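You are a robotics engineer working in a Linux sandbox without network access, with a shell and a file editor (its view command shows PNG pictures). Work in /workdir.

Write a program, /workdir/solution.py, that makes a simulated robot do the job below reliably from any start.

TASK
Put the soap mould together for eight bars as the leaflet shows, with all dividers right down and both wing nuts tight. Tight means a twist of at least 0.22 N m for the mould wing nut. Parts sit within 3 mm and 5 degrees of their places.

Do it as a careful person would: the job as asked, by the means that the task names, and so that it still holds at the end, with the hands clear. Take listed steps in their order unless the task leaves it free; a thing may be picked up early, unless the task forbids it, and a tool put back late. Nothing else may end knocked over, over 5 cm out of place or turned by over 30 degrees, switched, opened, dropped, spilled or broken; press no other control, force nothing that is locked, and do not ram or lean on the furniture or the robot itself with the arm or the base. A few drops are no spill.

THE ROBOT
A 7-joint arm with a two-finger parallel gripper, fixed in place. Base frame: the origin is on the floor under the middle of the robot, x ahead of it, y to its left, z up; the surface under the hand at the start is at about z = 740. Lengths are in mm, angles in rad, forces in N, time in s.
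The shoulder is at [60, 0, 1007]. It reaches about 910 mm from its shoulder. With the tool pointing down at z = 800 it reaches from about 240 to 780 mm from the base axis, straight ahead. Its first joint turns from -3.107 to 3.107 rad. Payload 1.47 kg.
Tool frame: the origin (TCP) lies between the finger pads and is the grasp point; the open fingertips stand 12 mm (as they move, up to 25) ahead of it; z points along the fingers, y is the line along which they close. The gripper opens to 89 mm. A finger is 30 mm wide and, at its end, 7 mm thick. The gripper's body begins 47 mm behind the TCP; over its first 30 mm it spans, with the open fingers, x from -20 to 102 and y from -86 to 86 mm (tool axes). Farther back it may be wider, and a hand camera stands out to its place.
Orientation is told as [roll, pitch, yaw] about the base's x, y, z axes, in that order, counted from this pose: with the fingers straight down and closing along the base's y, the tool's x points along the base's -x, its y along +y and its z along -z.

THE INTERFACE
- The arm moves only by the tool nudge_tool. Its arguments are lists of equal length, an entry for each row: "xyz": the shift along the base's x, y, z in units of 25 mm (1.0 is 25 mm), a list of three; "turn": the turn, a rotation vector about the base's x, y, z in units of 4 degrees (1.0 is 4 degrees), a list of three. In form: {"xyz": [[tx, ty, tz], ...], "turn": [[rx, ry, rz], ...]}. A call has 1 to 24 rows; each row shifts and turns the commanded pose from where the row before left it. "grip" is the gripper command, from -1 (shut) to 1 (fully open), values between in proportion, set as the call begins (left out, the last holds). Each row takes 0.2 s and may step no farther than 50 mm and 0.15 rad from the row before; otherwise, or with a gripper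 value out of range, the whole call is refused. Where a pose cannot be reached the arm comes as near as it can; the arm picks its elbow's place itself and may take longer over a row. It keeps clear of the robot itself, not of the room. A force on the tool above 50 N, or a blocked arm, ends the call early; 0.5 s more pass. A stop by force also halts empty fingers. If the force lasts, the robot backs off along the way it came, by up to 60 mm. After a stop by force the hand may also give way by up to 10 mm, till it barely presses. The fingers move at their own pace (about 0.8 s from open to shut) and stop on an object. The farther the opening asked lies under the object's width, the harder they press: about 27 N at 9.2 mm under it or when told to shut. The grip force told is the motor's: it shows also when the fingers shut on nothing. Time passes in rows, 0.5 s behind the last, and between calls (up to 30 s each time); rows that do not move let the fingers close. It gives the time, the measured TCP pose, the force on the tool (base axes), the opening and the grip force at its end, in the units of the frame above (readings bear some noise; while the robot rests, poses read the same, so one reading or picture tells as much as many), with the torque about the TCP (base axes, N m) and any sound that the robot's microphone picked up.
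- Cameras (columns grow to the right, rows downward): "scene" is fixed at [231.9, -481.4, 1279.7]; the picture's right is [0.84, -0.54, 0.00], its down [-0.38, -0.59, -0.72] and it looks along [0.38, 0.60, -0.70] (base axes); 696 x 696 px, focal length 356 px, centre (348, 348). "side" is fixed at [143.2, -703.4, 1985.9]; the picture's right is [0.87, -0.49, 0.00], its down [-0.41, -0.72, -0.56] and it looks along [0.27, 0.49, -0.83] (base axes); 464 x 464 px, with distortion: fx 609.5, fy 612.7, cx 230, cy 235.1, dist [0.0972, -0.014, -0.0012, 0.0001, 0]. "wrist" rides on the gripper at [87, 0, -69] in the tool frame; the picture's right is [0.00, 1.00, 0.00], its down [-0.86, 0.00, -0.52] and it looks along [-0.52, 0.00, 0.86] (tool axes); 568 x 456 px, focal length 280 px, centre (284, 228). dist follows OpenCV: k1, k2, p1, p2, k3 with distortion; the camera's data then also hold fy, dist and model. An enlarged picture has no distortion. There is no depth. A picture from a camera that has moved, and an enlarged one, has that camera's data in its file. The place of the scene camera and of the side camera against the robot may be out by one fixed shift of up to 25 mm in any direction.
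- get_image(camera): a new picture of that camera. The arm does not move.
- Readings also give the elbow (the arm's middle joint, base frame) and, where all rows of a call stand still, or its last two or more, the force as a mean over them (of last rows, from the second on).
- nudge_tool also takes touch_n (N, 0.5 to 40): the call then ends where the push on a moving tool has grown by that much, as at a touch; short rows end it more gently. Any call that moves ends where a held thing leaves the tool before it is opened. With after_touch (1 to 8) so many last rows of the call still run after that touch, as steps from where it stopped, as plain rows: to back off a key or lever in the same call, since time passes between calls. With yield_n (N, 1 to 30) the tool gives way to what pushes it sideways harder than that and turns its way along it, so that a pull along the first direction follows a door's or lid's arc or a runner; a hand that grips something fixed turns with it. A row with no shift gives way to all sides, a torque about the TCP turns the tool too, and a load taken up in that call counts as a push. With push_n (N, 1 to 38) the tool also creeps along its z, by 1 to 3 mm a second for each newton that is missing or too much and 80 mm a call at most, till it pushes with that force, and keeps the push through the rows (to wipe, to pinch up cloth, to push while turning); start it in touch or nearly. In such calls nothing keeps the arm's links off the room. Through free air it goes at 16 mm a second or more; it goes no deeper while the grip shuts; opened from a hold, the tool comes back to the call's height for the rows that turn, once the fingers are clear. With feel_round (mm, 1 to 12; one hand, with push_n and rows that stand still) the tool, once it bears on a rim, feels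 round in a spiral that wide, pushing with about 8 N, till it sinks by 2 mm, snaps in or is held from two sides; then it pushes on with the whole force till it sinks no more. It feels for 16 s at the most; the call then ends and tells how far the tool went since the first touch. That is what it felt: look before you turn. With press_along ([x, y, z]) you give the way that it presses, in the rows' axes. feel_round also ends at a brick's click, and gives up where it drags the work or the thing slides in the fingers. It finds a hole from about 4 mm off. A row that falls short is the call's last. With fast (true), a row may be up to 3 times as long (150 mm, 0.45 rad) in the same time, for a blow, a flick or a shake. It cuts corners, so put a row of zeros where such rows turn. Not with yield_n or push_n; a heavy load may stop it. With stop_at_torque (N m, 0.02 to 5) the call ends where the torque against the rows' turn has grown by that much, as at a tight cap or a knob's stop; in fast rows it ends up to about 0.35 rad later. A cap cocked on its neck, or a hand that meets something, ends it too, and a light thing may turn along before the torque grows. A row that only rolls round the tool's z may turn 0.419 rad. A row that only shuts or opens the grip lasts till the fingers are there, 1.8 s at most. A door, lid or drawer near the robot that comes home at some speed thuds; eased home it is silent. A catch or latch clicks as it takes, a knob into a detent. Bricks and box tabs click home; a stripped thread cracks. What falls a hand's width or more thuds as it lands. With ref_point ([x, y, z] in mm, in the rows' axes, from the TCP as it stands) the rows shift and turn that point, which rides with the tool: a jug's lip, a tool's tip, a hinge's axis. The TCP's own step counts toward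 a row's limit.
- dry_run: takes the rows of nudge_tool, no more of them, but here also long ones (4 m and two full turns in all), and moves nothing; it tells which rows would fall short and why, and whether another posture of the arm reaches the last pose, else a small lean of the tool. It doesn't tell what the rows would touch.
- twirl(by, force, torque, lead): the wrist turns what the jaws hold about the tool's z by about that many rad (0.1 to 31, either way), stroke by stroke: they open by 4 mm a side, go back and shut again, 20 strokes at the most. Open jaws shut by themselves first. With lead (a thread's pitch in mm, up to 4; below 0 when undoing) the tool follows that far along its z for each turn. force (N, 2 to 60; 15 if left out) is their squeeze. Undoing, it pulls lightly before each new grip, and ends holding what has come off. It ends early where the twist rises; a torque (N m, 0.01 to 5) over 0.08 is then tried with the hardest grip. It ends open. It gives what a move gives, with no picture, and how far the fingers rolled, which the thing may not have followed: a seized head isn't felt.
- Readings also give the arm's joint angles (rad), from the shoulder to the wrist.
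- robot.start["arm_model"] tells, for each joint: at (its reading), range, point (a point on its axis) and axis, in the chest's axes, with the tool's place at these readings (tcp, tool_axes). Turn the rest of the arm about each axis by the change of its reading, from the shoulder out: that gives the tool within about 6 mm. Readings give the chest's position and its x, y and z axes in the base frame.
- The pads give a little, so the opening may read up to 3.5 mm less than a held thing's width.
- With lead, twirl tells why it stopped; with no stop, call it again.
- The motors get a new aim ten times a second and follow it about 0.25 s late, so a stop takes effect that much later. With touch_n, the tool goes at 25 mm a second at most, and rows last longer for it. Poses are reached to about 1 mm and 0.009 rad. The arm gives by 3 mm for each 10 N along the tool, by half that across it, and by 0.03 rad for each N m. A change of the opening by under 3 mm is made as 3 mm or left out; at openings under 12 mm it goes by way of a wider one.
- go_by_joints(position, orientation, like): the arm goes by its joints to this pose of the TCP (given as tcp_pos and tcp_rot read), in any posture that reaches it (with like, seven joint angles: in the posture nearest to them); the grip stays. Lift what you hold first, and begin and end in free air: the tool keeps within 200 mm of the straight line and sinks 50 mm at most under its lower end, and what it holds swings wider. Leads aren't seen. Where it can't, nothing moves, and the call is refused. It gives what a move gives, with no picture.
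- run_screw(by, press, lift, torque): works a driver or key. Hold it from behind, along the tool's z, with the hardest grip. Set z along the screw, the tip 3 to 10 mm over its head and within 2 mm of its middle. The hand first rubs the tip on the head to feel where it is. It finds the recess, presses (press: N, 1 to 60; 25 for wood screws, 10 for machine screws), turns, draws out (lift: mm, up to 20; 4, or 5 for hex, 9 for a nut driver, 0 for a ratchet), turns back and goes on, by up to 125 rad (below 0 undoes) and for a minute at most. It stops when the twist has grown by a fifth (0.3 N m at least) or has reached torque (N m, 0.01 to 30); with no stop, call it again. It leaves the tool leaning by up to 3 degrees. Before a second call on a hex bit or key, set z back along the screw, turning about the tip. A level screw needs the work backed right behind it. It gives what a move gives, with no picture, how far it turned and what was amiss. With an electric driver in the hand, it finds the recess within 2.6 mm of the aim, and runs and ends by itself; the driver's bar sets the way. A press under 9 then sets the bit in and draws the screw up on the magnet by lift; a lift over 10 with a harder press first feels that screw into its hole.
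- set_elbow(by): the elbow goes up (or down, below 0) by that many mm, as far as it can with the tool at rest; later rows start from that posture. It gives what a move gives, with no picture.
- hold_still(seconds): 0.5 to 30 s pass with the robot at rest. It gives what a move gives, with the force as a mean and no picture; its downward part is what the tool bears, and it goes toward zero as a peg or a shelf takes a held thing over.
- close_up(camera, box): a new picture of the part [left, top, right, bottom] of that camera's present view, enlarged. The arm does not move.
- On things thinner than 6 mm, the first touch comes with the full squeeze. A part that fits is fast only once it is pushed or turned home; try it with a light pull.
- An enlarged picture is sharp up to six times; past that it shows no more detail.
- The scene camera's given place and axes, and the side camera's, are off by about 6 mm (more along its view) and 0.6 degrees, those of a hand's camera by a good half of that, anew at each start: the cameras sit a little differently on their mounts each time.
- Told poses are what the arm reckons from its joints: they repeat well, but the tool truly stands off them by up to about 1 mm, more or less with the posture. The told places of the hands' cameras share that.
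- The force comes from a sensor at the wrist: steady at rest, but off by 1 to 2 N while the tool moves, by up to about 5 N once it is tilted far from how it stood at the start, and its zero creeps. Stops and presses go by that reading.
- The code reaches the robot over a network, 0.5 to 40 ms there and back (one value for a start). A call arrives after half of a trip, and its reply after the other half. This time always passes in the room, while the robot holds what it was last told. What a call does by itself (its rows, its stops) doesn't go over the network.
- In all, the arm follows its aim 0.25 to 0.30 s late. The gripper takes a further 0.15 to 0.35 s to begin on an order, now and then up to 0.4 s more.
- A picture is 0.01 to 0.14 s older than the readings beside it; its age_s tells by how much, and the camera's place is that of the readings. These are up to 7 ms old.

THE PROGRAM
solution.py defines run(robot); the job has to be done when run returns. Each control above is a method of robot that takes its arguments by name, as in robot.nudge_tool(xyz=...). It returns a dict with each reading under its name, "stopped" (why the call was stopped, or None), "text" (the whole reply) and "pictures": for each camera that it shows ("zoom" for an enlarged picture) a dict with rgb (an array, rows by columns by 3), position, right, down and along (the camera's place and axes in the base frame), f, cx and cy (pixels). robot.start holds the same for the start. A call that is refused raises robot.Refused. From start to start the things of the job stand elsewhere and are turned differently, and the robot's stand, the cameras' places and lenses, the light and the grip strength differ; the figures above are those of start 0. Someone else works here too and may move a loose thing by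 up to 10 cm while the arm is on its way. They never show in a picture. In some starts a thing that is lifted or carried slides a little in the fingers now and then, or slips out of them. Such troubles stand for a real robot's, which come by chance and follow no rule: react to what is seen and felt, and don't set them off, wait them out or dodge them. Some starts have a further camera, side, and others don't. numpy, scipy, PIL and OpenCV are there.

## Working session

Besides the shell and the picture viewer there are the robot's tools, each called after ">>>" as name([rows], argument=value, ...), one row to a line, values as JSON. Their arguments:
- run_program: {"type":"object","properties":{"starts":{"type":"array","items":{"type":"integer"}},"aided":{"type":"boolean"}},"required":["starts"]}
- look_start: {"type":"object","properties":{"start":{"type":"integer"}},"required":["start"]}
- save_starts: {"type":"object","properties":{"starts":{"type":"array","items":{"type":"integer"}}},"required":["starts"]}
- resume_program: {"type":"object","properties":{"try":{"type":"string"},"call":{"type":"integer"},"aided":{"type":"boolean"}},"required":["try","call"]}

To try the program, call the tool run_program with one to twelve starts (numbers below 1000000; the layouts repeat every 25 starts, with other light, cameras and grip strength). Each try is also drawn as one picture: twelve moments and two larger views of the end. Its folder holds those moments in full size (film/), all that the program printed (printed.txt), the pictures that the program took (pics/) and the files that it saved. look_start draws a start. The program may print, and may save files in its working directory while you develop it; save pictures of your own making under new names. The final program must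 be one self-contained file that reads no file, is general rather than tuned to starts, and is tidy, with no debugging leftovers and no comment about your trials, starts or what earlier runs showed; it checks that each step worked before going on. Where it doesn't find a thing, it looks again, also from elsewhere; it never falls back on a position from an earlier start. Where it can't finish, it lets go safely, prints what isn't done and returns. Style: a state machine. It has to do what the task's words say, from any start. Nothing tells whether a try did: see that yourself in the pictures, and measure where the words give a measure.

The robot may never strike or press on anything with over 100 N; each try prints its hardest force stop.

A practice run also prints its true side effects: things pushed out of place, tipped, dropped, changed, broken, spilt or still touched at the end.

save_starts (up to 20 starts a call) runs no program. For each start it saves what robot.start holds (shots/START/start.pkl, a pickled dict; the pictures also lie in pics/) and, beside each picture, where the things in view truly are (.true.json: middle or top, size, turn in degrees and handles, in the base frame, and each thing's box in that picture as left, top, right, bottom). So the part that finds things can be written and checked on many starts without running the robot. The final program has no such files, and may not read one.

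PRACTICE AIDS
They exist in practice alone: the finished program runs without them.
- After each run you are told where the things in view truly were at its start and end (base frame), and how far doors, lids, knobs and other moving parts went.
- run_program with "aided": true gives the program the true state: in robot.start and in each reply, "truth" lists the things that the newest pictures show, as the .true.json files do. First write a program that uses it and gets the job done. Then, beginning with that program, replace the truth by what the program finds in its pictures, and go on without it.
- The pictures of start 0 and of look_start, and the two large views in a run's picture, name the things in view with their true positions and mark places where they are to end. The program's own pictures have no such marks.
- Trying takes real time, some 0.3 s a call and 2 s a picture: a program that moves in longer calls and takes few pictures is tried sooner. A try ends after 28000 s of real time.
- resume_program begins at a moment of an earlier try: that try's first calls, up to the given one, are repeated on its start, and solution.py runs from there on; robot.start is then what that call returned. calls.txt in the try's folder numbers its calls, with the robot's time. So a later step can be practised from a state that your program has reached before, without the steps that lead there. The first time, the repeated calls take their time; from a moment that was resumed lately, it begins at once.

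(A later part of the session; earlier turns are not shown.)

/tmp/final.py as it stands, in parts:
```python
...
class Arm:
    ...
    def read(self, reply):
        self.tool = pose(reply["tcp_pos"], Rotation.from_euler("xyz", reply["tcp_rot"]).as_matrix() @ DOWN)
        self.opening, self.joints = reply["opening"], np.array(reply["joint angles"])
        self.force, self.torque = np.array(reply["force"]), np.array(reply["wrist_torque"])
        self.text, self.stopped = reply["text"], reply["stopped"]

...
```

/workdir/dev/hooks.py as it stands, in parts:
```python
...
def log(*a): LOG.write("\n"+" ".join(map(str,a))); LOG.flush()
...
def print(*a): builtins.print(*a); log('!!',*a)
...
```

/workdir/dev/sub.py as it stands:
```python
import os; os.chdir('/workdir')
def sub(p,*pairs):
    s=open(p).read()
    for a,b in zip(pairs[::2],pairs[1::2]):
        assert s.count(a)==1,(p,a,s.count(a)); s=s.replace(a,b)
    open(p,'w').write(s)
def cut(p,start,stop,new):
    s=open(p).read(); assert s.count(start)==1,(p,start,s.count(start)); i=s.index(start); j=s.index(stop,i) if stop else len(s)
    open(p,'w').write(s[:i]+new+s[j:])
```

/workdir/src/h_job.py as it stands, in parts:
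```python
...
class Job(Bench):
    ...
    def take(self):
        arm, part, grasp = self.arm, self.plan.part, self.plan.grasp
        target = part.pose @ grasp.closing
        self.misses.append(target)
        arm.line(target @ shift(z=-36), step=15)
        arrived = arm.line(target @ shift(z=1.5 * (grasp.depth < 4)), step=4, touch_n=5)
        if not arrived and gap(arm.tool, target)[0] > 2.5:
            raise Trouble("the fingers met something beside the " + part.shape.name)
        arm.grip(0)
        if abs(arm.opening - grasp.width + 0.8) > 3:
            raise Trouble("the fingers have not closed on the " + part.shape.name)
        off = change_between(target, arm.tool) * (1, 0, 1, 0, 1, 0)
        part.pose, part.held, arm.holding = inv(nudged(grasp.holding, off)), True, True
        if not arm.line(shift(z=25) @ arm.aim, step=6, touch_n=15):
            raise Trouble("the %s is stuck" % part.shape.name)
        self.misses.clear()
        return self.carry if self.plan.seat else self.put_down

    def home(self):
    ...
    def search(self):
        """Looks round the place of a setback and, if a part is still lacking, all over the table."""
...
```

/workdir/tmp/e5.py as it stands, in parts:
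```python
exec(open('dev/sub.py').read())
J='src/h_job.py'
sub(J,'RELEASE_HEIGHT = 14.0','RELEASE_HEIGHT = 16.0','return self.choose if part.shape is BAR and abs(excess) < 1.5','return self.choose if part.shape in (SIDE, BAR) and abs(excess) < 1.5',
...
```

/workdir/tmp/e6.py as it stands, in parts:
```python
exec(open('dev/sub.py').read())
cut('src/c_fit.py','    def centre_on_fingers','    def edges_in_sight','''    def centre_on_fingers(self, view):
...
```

>>> run_program(starts=[162,138])

```text
start 162: the program ran to its end; ended at 1747 s after 1071 calls; force stops 0; side effects: none; picture: runs/050_start162/film.png
truly, at the start (base frame, mm): soap mould base middle [646.0, 3.0, 786.0], turned 91.0 degrees; long mould side middle [421.0, 393.0, 751.0], turned -75.0 degrees; long mould side middle [585.0, 332.0, 774.0], turned 90.0 degrees; short mould end middle [535.0, -187.0, 771.0], turned -180.0 degrees; short mould end middle [535.0, -363.0, 771.0], turned 0.0 degrees; long divider middle [535.0, 332.0, 771.0], turned -90.0 degrees; cross divider middle [535.0, -231.0, 771.0], turned 0.0 degrees; cross divider middle [535.0, -275.0, 771.0], turned 0.0 degrees; cross divider middle [535.0, -319.0, 771.0], turned 0.0 degrees; teal clamp bar middle [718.0, 323.0, 750.0], turned 118.0 degrees; teal clamp bar middle [710.0, -291.0, 750.0], turned -119.0 degrees; mould wing nut middle [366.0, -452.0, 748.0], turned 64.0 degrees; mould wing nut middle [613.0, -433.0, 748.0], turned 38.0 degrees
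truly, at the end (base frame, mm): soap mould base middle [690.0, -15.0, 786.0], turned 107.0 degrees; long mould side middle [755.0, 5.0, 783.0], turned -73.0 degrees; long mould side middle [626.0, -35.0, 783.0], turned -73.0 degrees; short mould end middle [659.0, 89.0, 786.0], turned -163.0 degrees; short mould end middle [723.0, -118.0, 786.0], turned 17.0 degrees; long divider middle [691.0, -15.0, 786.0], turned 107.0 degrees; cross divider middle [691.0, -15.0, 786.0], turned 17.0 degrees; cross divider middle [707.0, -65.0, 786.0], turned 17.0 degrees; cross divider middle [676.0, 34.0, 786.0], turned 17.0 degrees; teal clamp bar middle [727.0, -131.0, 813.0], turned -163.0 degrees; teal clamp bar middle [655.0, 102.0, 813.0], turned -163.0 degrees; mould wing nut middle [727.0, -132.0, 832.0], turned -127.0 degrees; mould wing nut middle [654.0, 101.0, 832.0], turned -115.0 degrees; soap mould leaflet middle [955.0, 65.0, 873.0], turned -89.0 degrees
Setback: faked slide
Setback: the long side has to be gripped anew
Setback: faked slide
Setback: faked slide
Setback: the long divider has to be gripped anew
Setback: faked slide
Setback: the cross divider has to be gripped anew
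Setback: faked slide
Setback: the clamp bar has to be gripped anew
The mould is together.

start 138: the program ran to its end; ended at 1790 s after 1128 calls; force stops 0; side effects: none; picture: runs/050_start138/film.png
truly, at the start (base frame, mm): soap mould base middle [551.0, 18.0, 786.0], turned -3.0 degrees; long mould side middle [447.0, 268.0, 772.0], turned 30.0 degrees; long mould side middle [635.0, 282.0, 774.0], turned 90.0 degrees; short mould end middle [585.0, -237.0, 771.0], turned -180.0 degrees; short mould end middle [585.0, -413.0, 771.0], turned 0.0 degrees; long divider middle [585.0, 282.0, 771.0], turned -90.0 degrees; cross divider middle [585.0, -281.0, 771.0], turned 0.0 degrees; cross divider middle [585.0, -325.0, 771.0], turned 0.0 degrees; cross divider middle [585.0, -369.0, 771.0], turned 0.0 degrees; teal clamp bar middle [755.0, 319.0, 750.0], turned -87.0 degrees; teal clamp bar middle [766.0, -336.0, 750.0], turned -89.0 degrees; mould wing nut middle [449.0, -468.0, 748.0], turned -44.0 degrees; mould wing nut middle [495.0, -452.0, 748.0], turned -98.0 degrees
truly, at the end (base frame, mm): soap mould base middle [619.0, 20.0, 786.0], turned -2.0 degrees; long mould side middle [617.0, -47.0, 783.0], turned -2.0 degrees; long mould side middle [621.0, 87.0, 783.0], turned 179.0 degrees; short mould end middle [510.0, 23.0, 786.0], turned -92.0 degrees; short mould end middle [727.0, 16.0, 786.0], turned 88.0 degrees; long divider middle [619.0, 20.0, 786.0], turned -2.0 degrees; cross divider middle [566.0, 21.0, 786.0], turned 88.0 degrees; cross divider middle [619.0, 20.0, 786.0], turned 88.0 degrees; cross divider middle [671.0, 18.0, 786.0], turned -92.0 degrees; teal clamp bar middle [497.0, 23.0,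 813.0], turned -92.0 degrees; teal clamp bar middle [741.0, 16.0, 813.0], turned 89.0 degrees; mould wing nut middle [741.0, 17.0, 832.0], turned -97.0 degrees; mould wing nut middle [497.0, 23.0, 832.0], turned 63.0 degrees; soap mould leaflet middle [932.0, 32.0, 873.0], turned -95.0 degrees
Setback: faked slide
Setback: the long side has to be gripped anew
Setback: faked slide
Setback: the long divider has to be gripped anew
Setback: the part has left the fingers
Setback: the part has left the fingers
Setback: faked slide
Setback: faked slide
Setback: the cross divider has to be gripped anew
Setback: the fingers have not closed on the clamp bar
Setback: faked slide
Setback: the clamp bar has to be gripped anew
Setback: the clamp bar has slid in the fingers
Setback: the clamp bar has to be gripped anew
The mould is together.
```

```bash
cd /workdir && for r in 050_start162 050_start138; do echo $r; W=150 ./lg runs/$r | grep -n "PUSHED\|== haul"; W=150 ./lg runs/$r | grep -A16 "== haul" | grep -v "^ fit" | head -14; W=120 ./lg runs/$r | grep -A32 "== haul" | grep "^ fit\|rect"; done; python3 - <<'E'
import glob,re,collections,numpy as np
D=collections.defaultdict(list)
for f in sorted(glob.glob('/workdir/runs/050*/log.txt')):
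    for l in open(f):
        m=re.match(r'  fit v\[(\d+)\] (\w+)\* (\d+)/(\d+) ',l)
        if m and ';' not in l and int(m[4])>40: D[m[2]].append(round(int(m[3])/int(m[4]),2))
for k,v in D.items(): print(k,len(v),sorted(v)[:10])
E
W=160 ./lg runs/050_start138 | grep -B16 "have not closed on the clamp"; W=160 ./lg runs/050_start138 | grep -B12 "clamp bar has slid"
```

```text
050_start162
948:PUSHED [666.08 -3.80 761.42 | 0.09 -0.03 -81.53]
976:PUSHED [687.02 -12.02 761.15 | 0.03 0.02 -73.76]
1000:PUSHED [707.78 -20.64 760.95 | 0.08 0.00 -66.71]
1001:== haul #755
== haul #755
 #756 n1 grip=-0.32 p 605.8 63.2 988.7 F -2.7 1.3 0.3 M -0.17 -0.31 -0.09 o30.1 e 0.1 0.3 -0.3
 #757 n10 p 755.1 -132.7 877.7 F -1.4 0.5 -0.1 M -0.07 -0.20 0.00 o30.1 e 0.3 -0.2 -0.1
 #758 s by=100 p 755.1 -132.3 878.1 F -1.3 0.9 -0.1 M -0.13 -0.18 0.00 o30.1 
 #759 n1 p 754.9 -132.6 877.7 F -1.2 1.0 -0.2 M -0.16 -0.18 -0.01 o30.1 e 0.1 -0.1 -0.1
 #760 n9 touch=4 p 754.9 -132.4 852.3 F -1.1 0.4 -0.5 M -0.08 -0.17 0.01 o30.1 e 0.1 0.1 -0.5
 #761 n1 grip=-1.0 p 754.9 -132.7 852.1 F -1.1 0.0 -0.2 M -0.11 -0.17 -0.01 o5.8 e 0.1 -0.2 -0.7
 #762 n11 touch=25 p 725.2 -131.5 852.2 F 3.2 -4.4 -0.6 M -0.20 -0.21 -0.02 o5.8 e 0.6 -4.7 -0.6
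 #763 n1 p 725.2 -131.5 852.2 F 3.3 -4.5 -0.6 M -0.20 -0.22 -0.01 o5.8 e 0.6 -4.7 0.0
 #764 n1 grip=-0.32 p 725.2 -131.6 852.2 F -1.0 0.6 -0.5 M -0.09 -0.15 0.00 o30.1 e 0.6 -4.8 0.0
 #765 n6 p 710.2 -124.4 904.6 F -1.1 0.5 -0.4 M -0.08 -0.17 0.00 o30.1 e -0.4 -0.3 -0.7
 #766 n5 p 569.4 -79.0 988.4 F -2.2 0.8 -0.4 M -0.12 -0.30 -0.02 o30.1 e -0.1 -0.3 -0.6
 #767 n1 p 569.2 -79.0 988.2 F -2.3 0.8 -0.4 M -0.12 -0.31 -0.01 o30.1 e -0.3 -0.3 -0.8
 #768 n1 p 569.3 -78.7 989.4 F -2.3 0.8 -0.4 M -0.11 -0.32 -0.01 o30.1 e -0.2 0.0 0.4
 fit v[141, 142, 143, 144] B 446/450 e101 d[0.69 -4.63 -0.18 -0.04 -0.06 2.4]
 fit v[141, 142, 143, 144] B 447/448 e102 d[0.01 -0.01 0.1 -0.02 0.04 -0.01]; LS 416/442 e39 d[0.44 -0.03 0 -0.01 0 -0.0
050_start138
1070:PUSHED [584.26 18.75 761.48 | 0.05 0.06 -2.31]
1092:PUSHED [616.58 18.62 760.99 | 0.09 0.03 -1.70]
1113:PUSHED [648.93 19.00 760.84 | 0.09 0.04 -1.26]
1114:== haul #814
== haul #814
 #815 n1 grip=-0.32 p 539.6 96.3 981.5 F -0.2 0.1 -0.7 M -0.05 -0.04 0.02 o30.0 e -0.2 -0.0 -0.1
 #816 n7 p 527.2 22.8 879.8 F -0.3 0.1 -0.4 M -0.03 -0.03 -0.02 o30.0 e 0.2 1.2 -0.9
 #817 n1 p 527.1 21.9 874.5 F 0.0 0.0 -0.4 M -0.01 0.02 -0.03 o30.0 e 0.1 0.3 -0.1
 #818 n9 touch=4 p 526.9 22.4 848.8 F 0.0 -0.2 -0.4 M 0.01 0.03 -0.03 o30.0 e -0.1 0.8 -0.8
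 #819 n1 grip=-1.0 p 526.9 21.9 848.8 F -0.2 -1.5 -0.4 M -0.02 0.03 -0.04 o5.5 e -0.1 0.3 -0.8
 #820 n12 touch=25 p 496.2 23.4 849.1 F 7.4 0.3 -0.6 M -0.03 -0.07 -0.01 o5.5 e 2.7 1.1 -0.5
 #821 n1 p 496.2 23.4 849.1 F 6.6 0.0 -0.9 M -0.01 -0.09 -0.02 o5.5 e 2.7 1.1 0.0
 #822 n1 grip=-0.32 p 496.2 23.4 849.1 F 0.2 0.3 -0.8 M -0.05 0.04 -0.02 o30.0 e 2.7 1.1 0.0
 #823 n6 p 493.2 22.8 903.5 F -0.2 0.0 -0.6 M -0.02 -0.01 -0.02 o30.0 e -0.3 0.5 -0.6
 #824 n7 p 489.6 -49.4 981.5 F -0.4 0.0 -0.6 M -0.03 -0.05 0.03 o30.0 e -0.4 0.9 -0.1
 #825 n1 p 489.6 -49.5 981.6 F -0.1 -0.3 -0.6 M 0.00 -0.02 0.05 o30.0 e -0.4 0.8 -0.0
 #827 n5 p 630.7 -64.8 982.0 F -0.5 -0.1 -0.5 M -0.03 -0.07 0.04 o30.0 e 0.1 0.5 0.4
 #828 n1 p 630.6 -64.8 982.0 F -0.4 0.0 -0.5 M -0.04 -0.06 0.03 o30.0 e -0.0 0.5 0.4
 fit v[147, 148, 149, 150] B 342/382 e8 d[0.93 -0.17 -0.02 -0.05 0 0.06]
 fit v[147, 148, 149, 150] B 342/364 e9 d[0.08 -0.02 -0.25 -0.03 -0.01 0.]; LS 513/600 e35 d[-0.03 -0.01 0.07 0.07 0 0.0
LS 20 [0.56, 0.72, 0.81, 0.84, 0.85, 0.86, 0.86, 0.86, 0.87, 0.87]
SE 10 [0.65, 0.78, 0.83, 0.86, 0.9, 0.91, 0.92, 0.92, 0.92, 0.98]
LD 13 [0.92, 0.93, 0.95, 0.96, 1.0, 1.0, 1.0, 1.0, 1.0, 1.0]
CD 23 [0.92, 0.94, 0.96, 0.96, 0.96, 0.96, 0.96, 0.98, 0.98, 0.98]
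CB 21 [0.33, 0.54, 0.76, 0.83, 0.83, 0.85, 0.87, 0.87, 0.88, 0.88]
 #598 n21 touch=6 p 606.2 54.9 835.3 F -0.2 -0.3 0.6 M 0.05 -0.01 -0.01 o0.0 TOUCH21: e 0.5 0.4 0.0
 #599 n4 touch=6 p 606.3 54.9 835.3 F 0.1 -0.2 0.4 M 0.02 0.03 -0.02 o0.0 TOUCH4: e 0.6 0.4 0.0
 #600 n6 p 605.7 55.2 890.7 F -0.2 -0.4 -0.9 M 0.04 -0.01 -0.01 o0.0 e -0.0 0.7 -0.2
 fit v[106] B 44/48 e37 d[0.18 0.29 -0.26 -0.08 0.02 0.02]
 fit v[106] B 43/47 e37 d[0.05 -0.25 0.19 0.01 0.01 -0.]; LS 89/94 e27 d[0.04 -0.09 0.09 0.02 0 -0.01]; LS 180/191 e29 d[-0.09 0.06 0.02 -0.03 0 0.05]; SE 32/32
== choose #601
== approach #601 CB c4.0 seat
 #602 n1 grip=-0.14 p 605.7 55.2 890.4 F -0.1 -0.4 -0.6 M 0.03 0.01 -0.02 o38.1 e -0.0 0.7 -0.5
 #603 n24 p 571.8 225.0 859.5 F -0.2 -0.2 -0.5 M -0.02 -0.02 0.02 o38.1 
 #604 n7 p 732.2 318.7 855.5 F -0.1 -0.3 -0.6 M 0.01 -0.01 0.02 o38.1 e -0.3 0.5 -0.7
 #605 n2 p 732.6 318.6 824.9 F 0.1 -0.1 -0.3 M -0.02 0.04 0.01 o38.1 e 0.1 0.4 -0.7
 best v[107] CB 143/144 e20 [754.42 319.06 759.67 | 0.08 0.01 92.48] d[-0.08 0.03 -0.07 0.04 -0.03 -0.04]
== take #606
 #607 n2 p 737.7 318.5 806.7 F -0.1 -0.4 -0.4 M 0.02 0.00 0.03 o38.1 e -0.0 0.2 -0.6
 #608 n9 touch=5 p 747.6 319.4 772.8 F -0.4 0.0 -0.4 M -0.03 -0.03 0.01 o38.1 e 0.0 0.6 0.1
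 #609 n1 grip=-1.0 p 747.7 319.4 773.1 F 0.3 -0.5 0.5 M -0.02 -0.02 0.04 o26.3 e 0.1 0.6 0.4
!! Setback: the fingers have not closed on the clamp bar
 #691 s by=100 p 742.3 -325.6 876.4 F -0.6 -0.2 -0.8 M -0.02 -0.08 0.03 o37.7 
 #692 n3 p 743.1 -325.1 827.8 F -0.1 -0.4 -0.5 M 0.01 -0.01 0.03 o37.7 e 0.1 0.4 0.7
 best v[123] CB 123/144 e19 [764.77 -335.26 759.59 | -0.08 -0.46 -88.92] d[-0.53 -0.28 -0.18 0.05 -0.44 -0.06]
 best v[123] CB 125/144 e19 [764.74 -335.17 759.47 | -0.03 -0.80 -89.04] d[-0.09 -0.03 -0.12 0.05 -0.34 -0.12]
== take #693
 #694 n2 p 748.6 -327.0 809.4 F -0.2 0.1 -0.8 M -0.07 -0.02 0.00 o37.7 e 0.7 0.0 0.7
 #695 n9 touch=5 p 758.2 -332.1 774.8 F -0.1 -0.3 -0.5 M 0.00 -0.02 0.03 o37.7 e 0.3 -0.2 0.3
 #696 n1 grip=-1.0 p 758.5 -331.7 775.6 F 0.2 0.1 0.9 M 0.01 -0.08 0.00 o25.9 e 0.6 0.2 1.1
 #697 n5 touch=15 p 758.0 -331.7 799.4 F -0.2 0.0 -2.2 M -0.04 -0.02 0.01 o25.5 e 0.1 0.2 -0.1
== carry #697
 #698 n10 p 612.5 -234.5 914.2 F -0.5 0.2 -1.3 M -0.07 -0.04 0.00 o25.5 e 0.5 0.4 0.6
 fit v[124] CB* 39/118 e12 d[0.97 -0.02 -0.56 0 0.54 -0.01]
!! Setback: the clamp bar has slid in the fingers
```

```bash
cd /workdir && python3 - <<'E'
import glob,re,collections,numpy as np
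rows=collections.defaultdict(list)
for f in sorted(glob.glob('runs/0[345][0-9]*/log.txt')):
    s=open(f).read()
    for m in re.finditer(r'== approach #\d+ (\w+) c(\S+) (seat|\[)(?:(?!==).)*== take #\d+(.*?)(== \w+|!![^\n]*)(.{0,1500})',s,re.S):
        ops=re.findall(r' o(\d+\.\d)',m[4])
        if m[3]=='seat' and len(ops)>=3:
            nxt=re.search(r'fit v\[\d+\] \w+\* (\d+)/(\d+)',m[6])
            rows[m[1]].append((float(ops[2]),float(ops[3]) if len(ops)>3 else None,m[2],nxt and round(int(nxt[1])/max(int(nxt[2]),1),2),f[5:17]))
for k,v in rows.items():
    print(k,len(v),np.percentile([x[0] for x in v],[0,5,50,95,100]))
for x in sorted(rows['CB'],key=lambda x:-x[0])[:14]: print(x)
E
```

```text
LS 124 [13.9 13.9 14.  14.1 14.1]
SE 125 [11.8 11.9 12.  12.2 12.2]
LD 53 [3.8 3.8 4.  4.1 4.2]
CD 157 [3.8 3.8 4.  4.1 4.2]
CB 106 [ 0.    23.9   24.    25.675 26.3  ]
(26.3, None, '4.0', None, '050_start138')
(26.0, 25.2, '4.7', 0.83, '035_start61/')
(25.9, 25.9, '0.0', 0.7, '035_start76/')
(25.9, 25.9, '4.7', 0.54, '050_start138')
(25.9, 25.5, '5.3', 0.33, '050_start138')
(25.7, 24.5, '8.8', 0.47, '035_start84/')
(25.6, 25.6, '2.0', 0.91, '036_start83/')
(25.3, 25.3, '2.0', 0.76, '043_start132')
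(25.3, 25.3, '2.0', 0.87, '050_start162')
(25.3, 25.3, '2.0', 0.85, '050_start162')
(25.2, 25.2, '2.0', 0.74, '033_start53/')
(25.2, 24.5, '2.0', 0.9, '034_start57/')
(25.2, 24.1, '6.0', None, '036_start109')
(25.2, 25.2, '3.3', 0.6, '043_start129')
```

```bash
cd /workdir && python3 - <<'E'
exec(open('dev/sub.py').read())
sub('src/h_job.py',
'''        if abs(arm.opening - grasp.width + 0.8) > 3:
''','''        if abs(arm.opening - grasp.width) > 3.5:
''',
'''        return self.carry if self.plan.seat else self.put_down
''','''        if not self.plan.seat:
            return self.put_down
        askew = arm.opening > grasp.width + 1.6
        return self.reset_grip if askew else self.carry
''')
E
./mk dev/x16.py
```

```text
(no output)
```

>>> run_program(starts=[137,163,164,165,166,167])

```text
start 137: the program ran to its end; ended at 2648 s after 1754 calls; force stops 0; side effects: none; picture: runs/051_start137/film.png
truly, at the start (base frame, mm): soap mould base middle [646.0, 3.0, 786.0], turned 91.0 degrees; long mould side middle [421.0, 393.0, 751.0], turned -75.0 degrees; long mould side middle [585.0, 332.0, 774.0], turned 90.0 degrees; short mould end middle [535.0, -187.0, 771.0], turned -180.0 degrees; short mould end middle [535.0, -363.0, 771.0], turned 0.0 degrees; long divider middle [535.0, 332.0, 771.0], turned -90.0 degrees; cross divider middle [535.0, -231.0, 771.0], turned 0.0 degrees; cross divider middle [535.0, -275.0, 771.0], turned 0.0 degrees; cross divider middle [535.0, -319.0, 771.0], turned 0.0 degrees; teal clamp bar middle [718.0, 323.0, 750.0], turned 118.0 degrees; teal clamp bar middle [710.0, -291.0, 750.0], turned -119.0 degrees; mould wing nut middle [366.0, -452.0, 748.0], turned 64.0 degrees; mould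 wing nut middle [613.0, -433.0, 748.0], turned 38.0 degrees
truly, at the end (base frame, mm): soap mould base middle [645.0, 3.0, 786.0], turned 90.0 degrees; long mould side middle [712.0, 3.0, 783.0], turned -90.0 degrees; long mould side middle [578.0, 3.0, 783.0], turned 90.0 degrees; short mould end middle [645.0, 111.0, 786.0], turned 180.0 degrees; short mould end middle [645.0, -105.0, 786.0], turned 0.0 degrees; long divider middle [645.0, 3.0, 786.0], turned -90.0 degrees; cross divider middle [645.0, 3.0, 786.0], turned 0.0 degrees; cross divider middle [645.0, 55.0, 786.0], turned 0.0 degrees; cross divider middle [645.0, -49.0, 786.0], turned 180.0 degrees; teal clamp bar middle [644.0, -120.0, 813.0], turned -179.0 degrees; teal clamp bar middle [644.0, 125.0, 813.0], turned -180.0 degrees; mould wing nut middle [645.0, 125.0, 832.0], turned -111.0 degrees; mould wing nut middle [645.0, -119.0, 832.0], turned 52.0 degrees; soap mould leaflet middle [955.0, 65.0, 873.0], turned -89.0 degrees
Setback: the part has left the fingers
Setback: the part has left the fingers
Setback: the part has left the fingers
Setback: the part has left the fingers
Setback: the part has left the fingers
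Setback: the part has left the fingers
Setback: the long divider has to be gripped anew
Setback: the part has left the fingers
Setback: a long divider is not where it was
Setback: the part has left the fingers
Setback: the part has left the fingers
Setback: the part has left the fingers
Setback: the part has left the fingers
The mould is together.

start 163: the program ran to its end; ended at 1685 s after 1086 calls; force stops 0; side effects: none; picture: runs/051_start163/film.png
truly, at the start (base frame, mm): soap mould base middle [551.0, 18.0, 786.0], turned -3.0 degrees; long mould side middle [447.0, 268.0, 772.0], turned 30.0 degrees; long mould side middle [635.0, 282.0, 774.0], turned 90.0 degrees; short mould end middle [585.0, -237.0, 771.0], turned -180.0 degrees; short mould end middle [585.0, -413.0, 771.0], turned 0.0 degrees; long divider middle [585.0, 282.0, 771.0], turned -90.0 degrees; cross divider middle [585.0, -281.0, 771.0], turned 0.0 degrees; cross divider middle [585.0, -325.0, 771.0], turned 0.0 degrees; cross divider middle [585.0, -369.0, 771.0], turned 0.0 degrees; teal clamp bar middle [755.0, 319.0, 750.0], turned -87.0 degrees; teal clamp bar middle [765.0, -337.0, 750.0], turned -89.0 degrees; mould wing nut middle [448.0, -468.0, 748.0], turned -44.0 degrees; mould wing nut middle [494.0, -452.0, 748.0], turned -98.0 degrees
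truly, at the end (base frame, mm): soap mould base middle [550.0, 17.0, 786.0], turned -3.0 degrees; long mould side middle [547.0, -50.0, 783.0], turned -3.0 degrees; long mould side middle [554.0, 84.0, 783.0], turned 177.0 degrees; short mould end middle [442.0, 22.0, 786.0], turned -93.0 degrees; short mould end middle [658.0, 11.0, 786.0], turned 87.0 degrees; long divider middle [551.0, 16.0, 786.0], turned 177.0 degrees; cross divider middle [603.0, 14.0, 786.0], turned 87.0 degrees; cross divider middle [498.0, 19.0, 786.0], turned -93.0 degrees; cross divider middle [551.0, 16.0, 786.0], turned 87.0 degrees; teal clamp bar middle [671.0, 10.0, 813.0], turned -92.0 degrees; teal clamp bar middle [428.0, 23.0, 813.0], turned -93.0 degrees; mould wing nut middle [428.0, 23.0, 832.0], turned -127.0 degrees; mould wing nut middle [672.0, 11.0, 832.0], turned 66.0 degrees; soap mould leaflet middle [932.0, 32.0, 873.0], turned -95.0 degrees
Setback: the part has left the fingers
Setback: the part has left the fingers
Setback: the part has left the fingers
Setback: the clamp bar has to be gripped anew
Setback: the part has left the fingers
Setback: the clamp bar has to be gripped anew
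Setback: the part has left the fingers
Setback: the part has left the fingers
The mould is together.

start 164: the program ran to its end; ended at 1368 s after 811 calls; force stops 0; side effects: none; picture: runs/051_start164/film.png
truly, at the start (base frame, mm): soap mould base middle [480.0, 64.0, 786.0], turned 1.0 degrees; long mould side middle [783.0, 342.0, 768.0], turned 76.0 degrees; long mould side middle [585.0, 332.0, 774.0], turned 90.0 degrees; short mould end middle [535.0, -187.0, 771.0], turned -180.0 degrees; short mould end middle [535.0, -363.0, 771.0], turned 0.0 degrees; long divider middle [535.0, 332.0, 771.0], turned -90.0 degrees; cross divider middle [535.0, -231.0, 771.0], turned 0.0 degrees; cross divider middle [535.0, -275.0, 771.0], turned 0.0 degrees; cross divider middle [535.0, -319.0, 771.0], turned 0.0 degrees; teal clamp bar middle [684.0, 290.0, 750.0], turned -79.0 degrees; teal clamp bar middle [758.0, -403.0, 750.0], turned 175.0 degrees; mould wing nut middle [482.0, -457.0, 748.0], turned 107.0 degrees; mould wing nut middle [589.0, -486.0, 748.0], turned -30.0 degrees
truly, at the end (base frame, mm): soap mould base middle [480.0, 64.0, 786.0], turned 1.0 degrees; long mould side middle [480.0, 131.0, 783.0], turned -179.0 degrees; long mould side middle [482.0, -3.0, 783.0], turned 1.0 degrees; short mould end middle [372.0, 63.0, 786.0], turned -89.0 degrees; short mould end middle [588.0, 65.0, 786.0], turned 91.0 degrees; long divider middle [481.0, 64.0, 786.0], turned -179.0 degrees; cross divider middle [428.0, 63.0, 786.0], turned 91.0 degrees; cross divider middle [481.0, 64.0, 786.0], turned 91.0 degrees; cross divider middle [533.0, 65.0, 786.0], turned 91.0 degrees; teal clamp bar middle [492.0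, 218.0, 790.0], turned -85.0 degrees; teal clamp bar middle [359.0, 61.0, 813.0], turned -89.0 degrees; mould wing nut middle [482.0, -457.0, 748.0], turned 107.0 degrees; mould wing nut middle [589.0, -486.0, 748.0], turned -30.0 degrees
Setback: the part has left the fingers
Setback: not to be found: clamp bar
Setback: not to be found: clamp bar
Setback: not to be found: clamp bar
Setback: not to be found: clamp bar
Setback: not to be found: clamp bar
Not done: a clamp bar, a wing nut, a wing nut

start 165: the program ran to its end; ended at 1442 s after 941 calls; force stops 0; side effects: none; picture: runs/051_start165/film.png
truly, at the start (base frame, mm): soap mould base middle [550.0, 2.0, 786.0], turned 88.0 degrees; long mould side middle [388.0, 304.0, 768.0], turned -83.0 degrees; long mould side middle [585.0, 332.0, 774.0], turned 90.0 degrees; short mould end middle [535.0, -187.0, 771.0], turned -180.0 degrees; short mould end middle [535.0, -363.0, 771.0], turned 0.0 degrees; long divider middle [535.0, 332.0, 771.0], turned -90.0 degrees; cross divider middle [535.0, -231.0, 771.0], turned 0.0 degrees; cross divider middle [535.0, -275.0, 771.0], turned 0.0 degrees; cross divider middle [535.0, -319.0, 771.0], turned 0.0 degrees; teal clamp bar middle [689.0, 239.0, 750.0], turned 32.0 degrees; teal clamp bar middle [758.0, -292.0, 750.0], turned -145.0 degrees; mould wing nut middle [388.0, -409.0, 748.0], turned -64.0 degrees; mould wing nut middle [657.0, -457.0, 748.0], turned 136.0 degrees
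truly, at the end (base frame, mm): soap mould base middle [550.0, 2.0, 786.0], turned 88.0 degrees; long mould side middle [482.0, 4.0, 783.0], turned -92.0 degrees; long mould side middle [617.0, 0.0, 783.0], turned 88.0 degrees; short mould end middle [554.0, 110.0, 786.0], turned 178.0 degrees; short mould end middle [546.0, -106.0, 786.0], turned -2.0 degrees; long divider middle [550.0, 2.0, 786.0], turned -92.0 degrees; cross divider middle [550.0, 2.0, 786.0], turned -2.0 degrees; cross divider middle [552.0, 54.0, 786.0], turned -2.0 degrees; cross divider middle [548.0, -50.0, 786.0], turned -2.0 degrees; teal clamp bar middle [554.0, 125.0, 813.0], turned -2.0 degrees; teal clamp bar middle [546.0, -119.0, 813.0], turned 177.0 degrees; mould wing nut middle [545.0, -120.0, 832.0], turned -104.0 degrees; mould wing nut middle [554.0, 124.0, 832.0], turned -98.0 degrees
Setback: the part has left the fingers
Setback: a clamp bar is not where it was
Setback: the clamp bar has to be gripped anew
Setback: the part has left the fingers
Setback: the wing nut is not down yet
The mould is together.

start 166: the program ran to its end; ended at 2868 s after 1904 calls; force stops 0; side effects: none; picture: runs/051_start166/film.png
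truly, at the start (base frame, mm): soap mould base middle [481.0, -43.0, 786.0], turned 56.0 degrees; long mould side middle [407.0, 292.0, 768.0], turned -99.0 degrees; long mould side middle [753.0, 5.0, 768.0], turned 100.0 degrees; short mould end middle [535.0, -237.0, 771.0], turned -180.0 degrees; short mould end middle [535.0, -413.0, 771.0], turned 0.0 degrees; long divider middle [535.0, 282.0, 771.0], turned -90.0 degrees; cross divider middle [535.0, -281.0, 771.0], turned 0.0 degrees; cross divider middle [535.0, -325.0, 771.0], turned 0.0 degrees; cross divider middle [535.0, -369.0, 771.0], turned 0.0 degrees; teal clamp bar middle [715.0, 312.0, 750.0], turned 19.0 degrees; teal clamp bar middle [765.0, -243.0, 750.0], turned 94.0 degrees; mould wing nut middle [478.0, -471.0, 748.0], turned 32.0 degrees; mould wing nut middle [467.0, -560.0, 748.0], turned 138.0 degrees
truly, at the end (base frame, mm): soap mould base middle [481.0, -43.0, 786.0], turned 56.0 degrees; long mould side middle [426.0, -6.0, 783.0], turned -124.0 degrees; long mould side middle [537.0, -81.0, 783.0], turned 56.0 degrees; short mould end middle [542.0, 46.0, 786.0], turned 146.0 degrees; short mould end middle [421.0, -133.0, 786.0], turned -34.0 degrees; long divider middle [482.0, -44.0, 786.0], turned -124.0 degrees; cross divider middle [511.0, 0.0, 786.0], turned -34.0 degrees; cross divider middle [376.0, 470.0, 765.0], turned 56.0 degrees; cross divider middle [535.0, -369.0, 771.0], turned 0.0 degrees; teal clamp bar middle [715.0, 312.0, 750.0], turned 19.0 degrees; teal clamp bar middle [765.0, -243.0, 750.0], turned 94.0 degrees; mould wing nut middle [478.0, -471.0, 748.0], turned 32.0 degrees; mould wing nut middle [467.0, -560.0, 748.0], turned 138.0 degrees
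Setback: the part has left the fingers
Setback: a long divider is not where it was
Setback: the cross divider does not find its groove
Setback: the cross divider has to be gripped anew
Setback: the cross divider does not find its groove
Setback: the cross divider has to be gripped anew
Setback: the cross divider does not find its groove
Setback: the cross divider has to be gripped anew
Setback: the cross divider does not find its groove
Setback: the cross divider has to be gripped anew
Setback: the cross divider does not find its groove
Setback: the cross divider has to be gripped anew
Setback: the cross divider does not find its groove
Setback: the cross divider has to be gripped anew
Setback: the cross divider does not find its groove
Setback: the cross divider has to be gripped anew
Setback: the cross divider does not find its groove
Setback: the cross divider has to be gripped anew
Setback: the cross divider does not find its groove
Setback: the cross divider has to be gripped anew
Setback: the cross divider does not find its groove
Setback: the cross divider has to be gripped anew
Setback: the cross divider does not find its groove
Setback: the cross divider has to be gripped anew
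Setback: the cross divider does not find its groove
Setback: the cross divider has to be gripped anew
Setback: the cross divider does not find its groove
Setback: the cross divider has to be gripped anew
Setback: the cross divider does not find its groove
Setback: the cross divider has to be gripped anew
Setback: the cross divider has to be gripped anew
Setback: the cross divider does not find its groove
Setback: the cross divider has to be gripped anew
Setback: the cross divider does not find its groove
Setback: the cross divider has to be gripped anew
Setback: the cross divider does not find its groove
Setback: the cross divider has to be gripped anew
Setback: the cross divider does not find its groove
Setback: the cross divider has to be gripped anew
Setback: the cross divider does not find its groove
Setback: the cross divider has to be gripped anew
Setback: the cross divider does not find its groove
Setback: the cross divider has to be gripped anew
Setback: the cross divider does not find its groove
Setback: the cross divider has to be gripped anew
Setback: the cross divider does not find its groove
Not done: a cross divider, a cross divider, a cross divider, a clamp bar, a clamp bar, a wing nut, a wing nut

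start 167: the program ran to its end; ended at 2392 s after 1623 calls; force stops 0; side effects: none; picture: runs/051_start167/film.png
truly, at the start (base frame, mm): soap mould base middle [587.0, -22.0, 786.0], turned 2.0 degrees; long mould side middle [628.0, 144.0, 768.0], turned -6.0 degrees; long mould side middle [585.0, 332.0, 774.0], turned 90.0 degrees; short mould end middle [535.0, -187.0, 771.0], turned -180.0 degrees; short mould end middle [535.0, -363.0, 771.0], turned 0.0 degrees; long divider middle [535.0, 332.0, 771.0], turned -90.0 degrees; cross divider middle [535.0, -231.0, 771.0], turned 0.0 degrees; cross divider middle [535.0, -275.0, 771.0], turned 0.0 degrees; cross divider middle [535.0, -319.0, 771.0], turned 0.0 degrees; teal clamp bar middle [702.0, 305.0, 750.0], turned 49.0 degrees; teal clamp bar middle [764.0, -252.0, 750.0], turned -79.0 degrees; mould wing nut middle [370.0, -299.0, 749.0], turned -33.0 degrees; mould wing nut middle [619.0, -422.0, 748.0], turned 115.0 degrees
truly, at the end (base frame, mm): soap mould base middle [585.0, -21.0, 786.0], turned 1.0 degrees; long mould side middle [587.0, -88.0, 783.0], turned 1.0 degrees; long mould side middle [584.0, 46.0, 783.0], turned -179.0 degrees; short mould end middle [693.0, -18.0, 786.0], turned 91.0 degrees; short mould end middle [477.0, -22.0, 786.0], turned -89.0 degrees; long divider middle [586.0, -21.0, 786.0], turned -179.0 degrees; cross divider middle [533.0, -21.0, 786.0], turned -89.0 degrees; cross divider middle [585.0, -20.0, 786.0], turned -89.0 degrees; cross divider middle [637.0, -19.0, 786.0], turned 91.0 degrees; teal clamp bar middle [707.0, -19.0, 813.0], turned -89.0 degrees; teal clamp bar middle [463.0, -24.0, 813.0], turned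 -89.0 degrees; mould wing nut middle [463.0, -23.0, 832.0], turned 57.0 degrees; mould wing nut middle [707.0, -19.0, 832.0], turned -122.0 degrees; soap mould leaflet middle [965.0, 17.0, 873.0], turned -90.0 degrees
Setback: the part has left the fingers
Setback: the part has left the fingers
Setback: a long divider has no room round it for the fingers
Setback: the part has left the fingers
Setback: the part has left the fingers
Setback: the part has left the fingers
Setback: not to be found: clamp bar
Setback: a clamp bar is not right down
Setback: a clamp bar is not right down
Setback: a clamp bar is not right down
Setback: a clamp bar is not right down
Setback: a clamp bar is not right down
Setback: a clamp bar is not right down
Setback: the fingers met something beside the clamp bar
Setback: a clamp bar is not right down
Setback: a clamp bar is not where it was
Setback: a clamp bar has no room round it for the fingers
Setback: the part has left the fingers
The mould is together.
```

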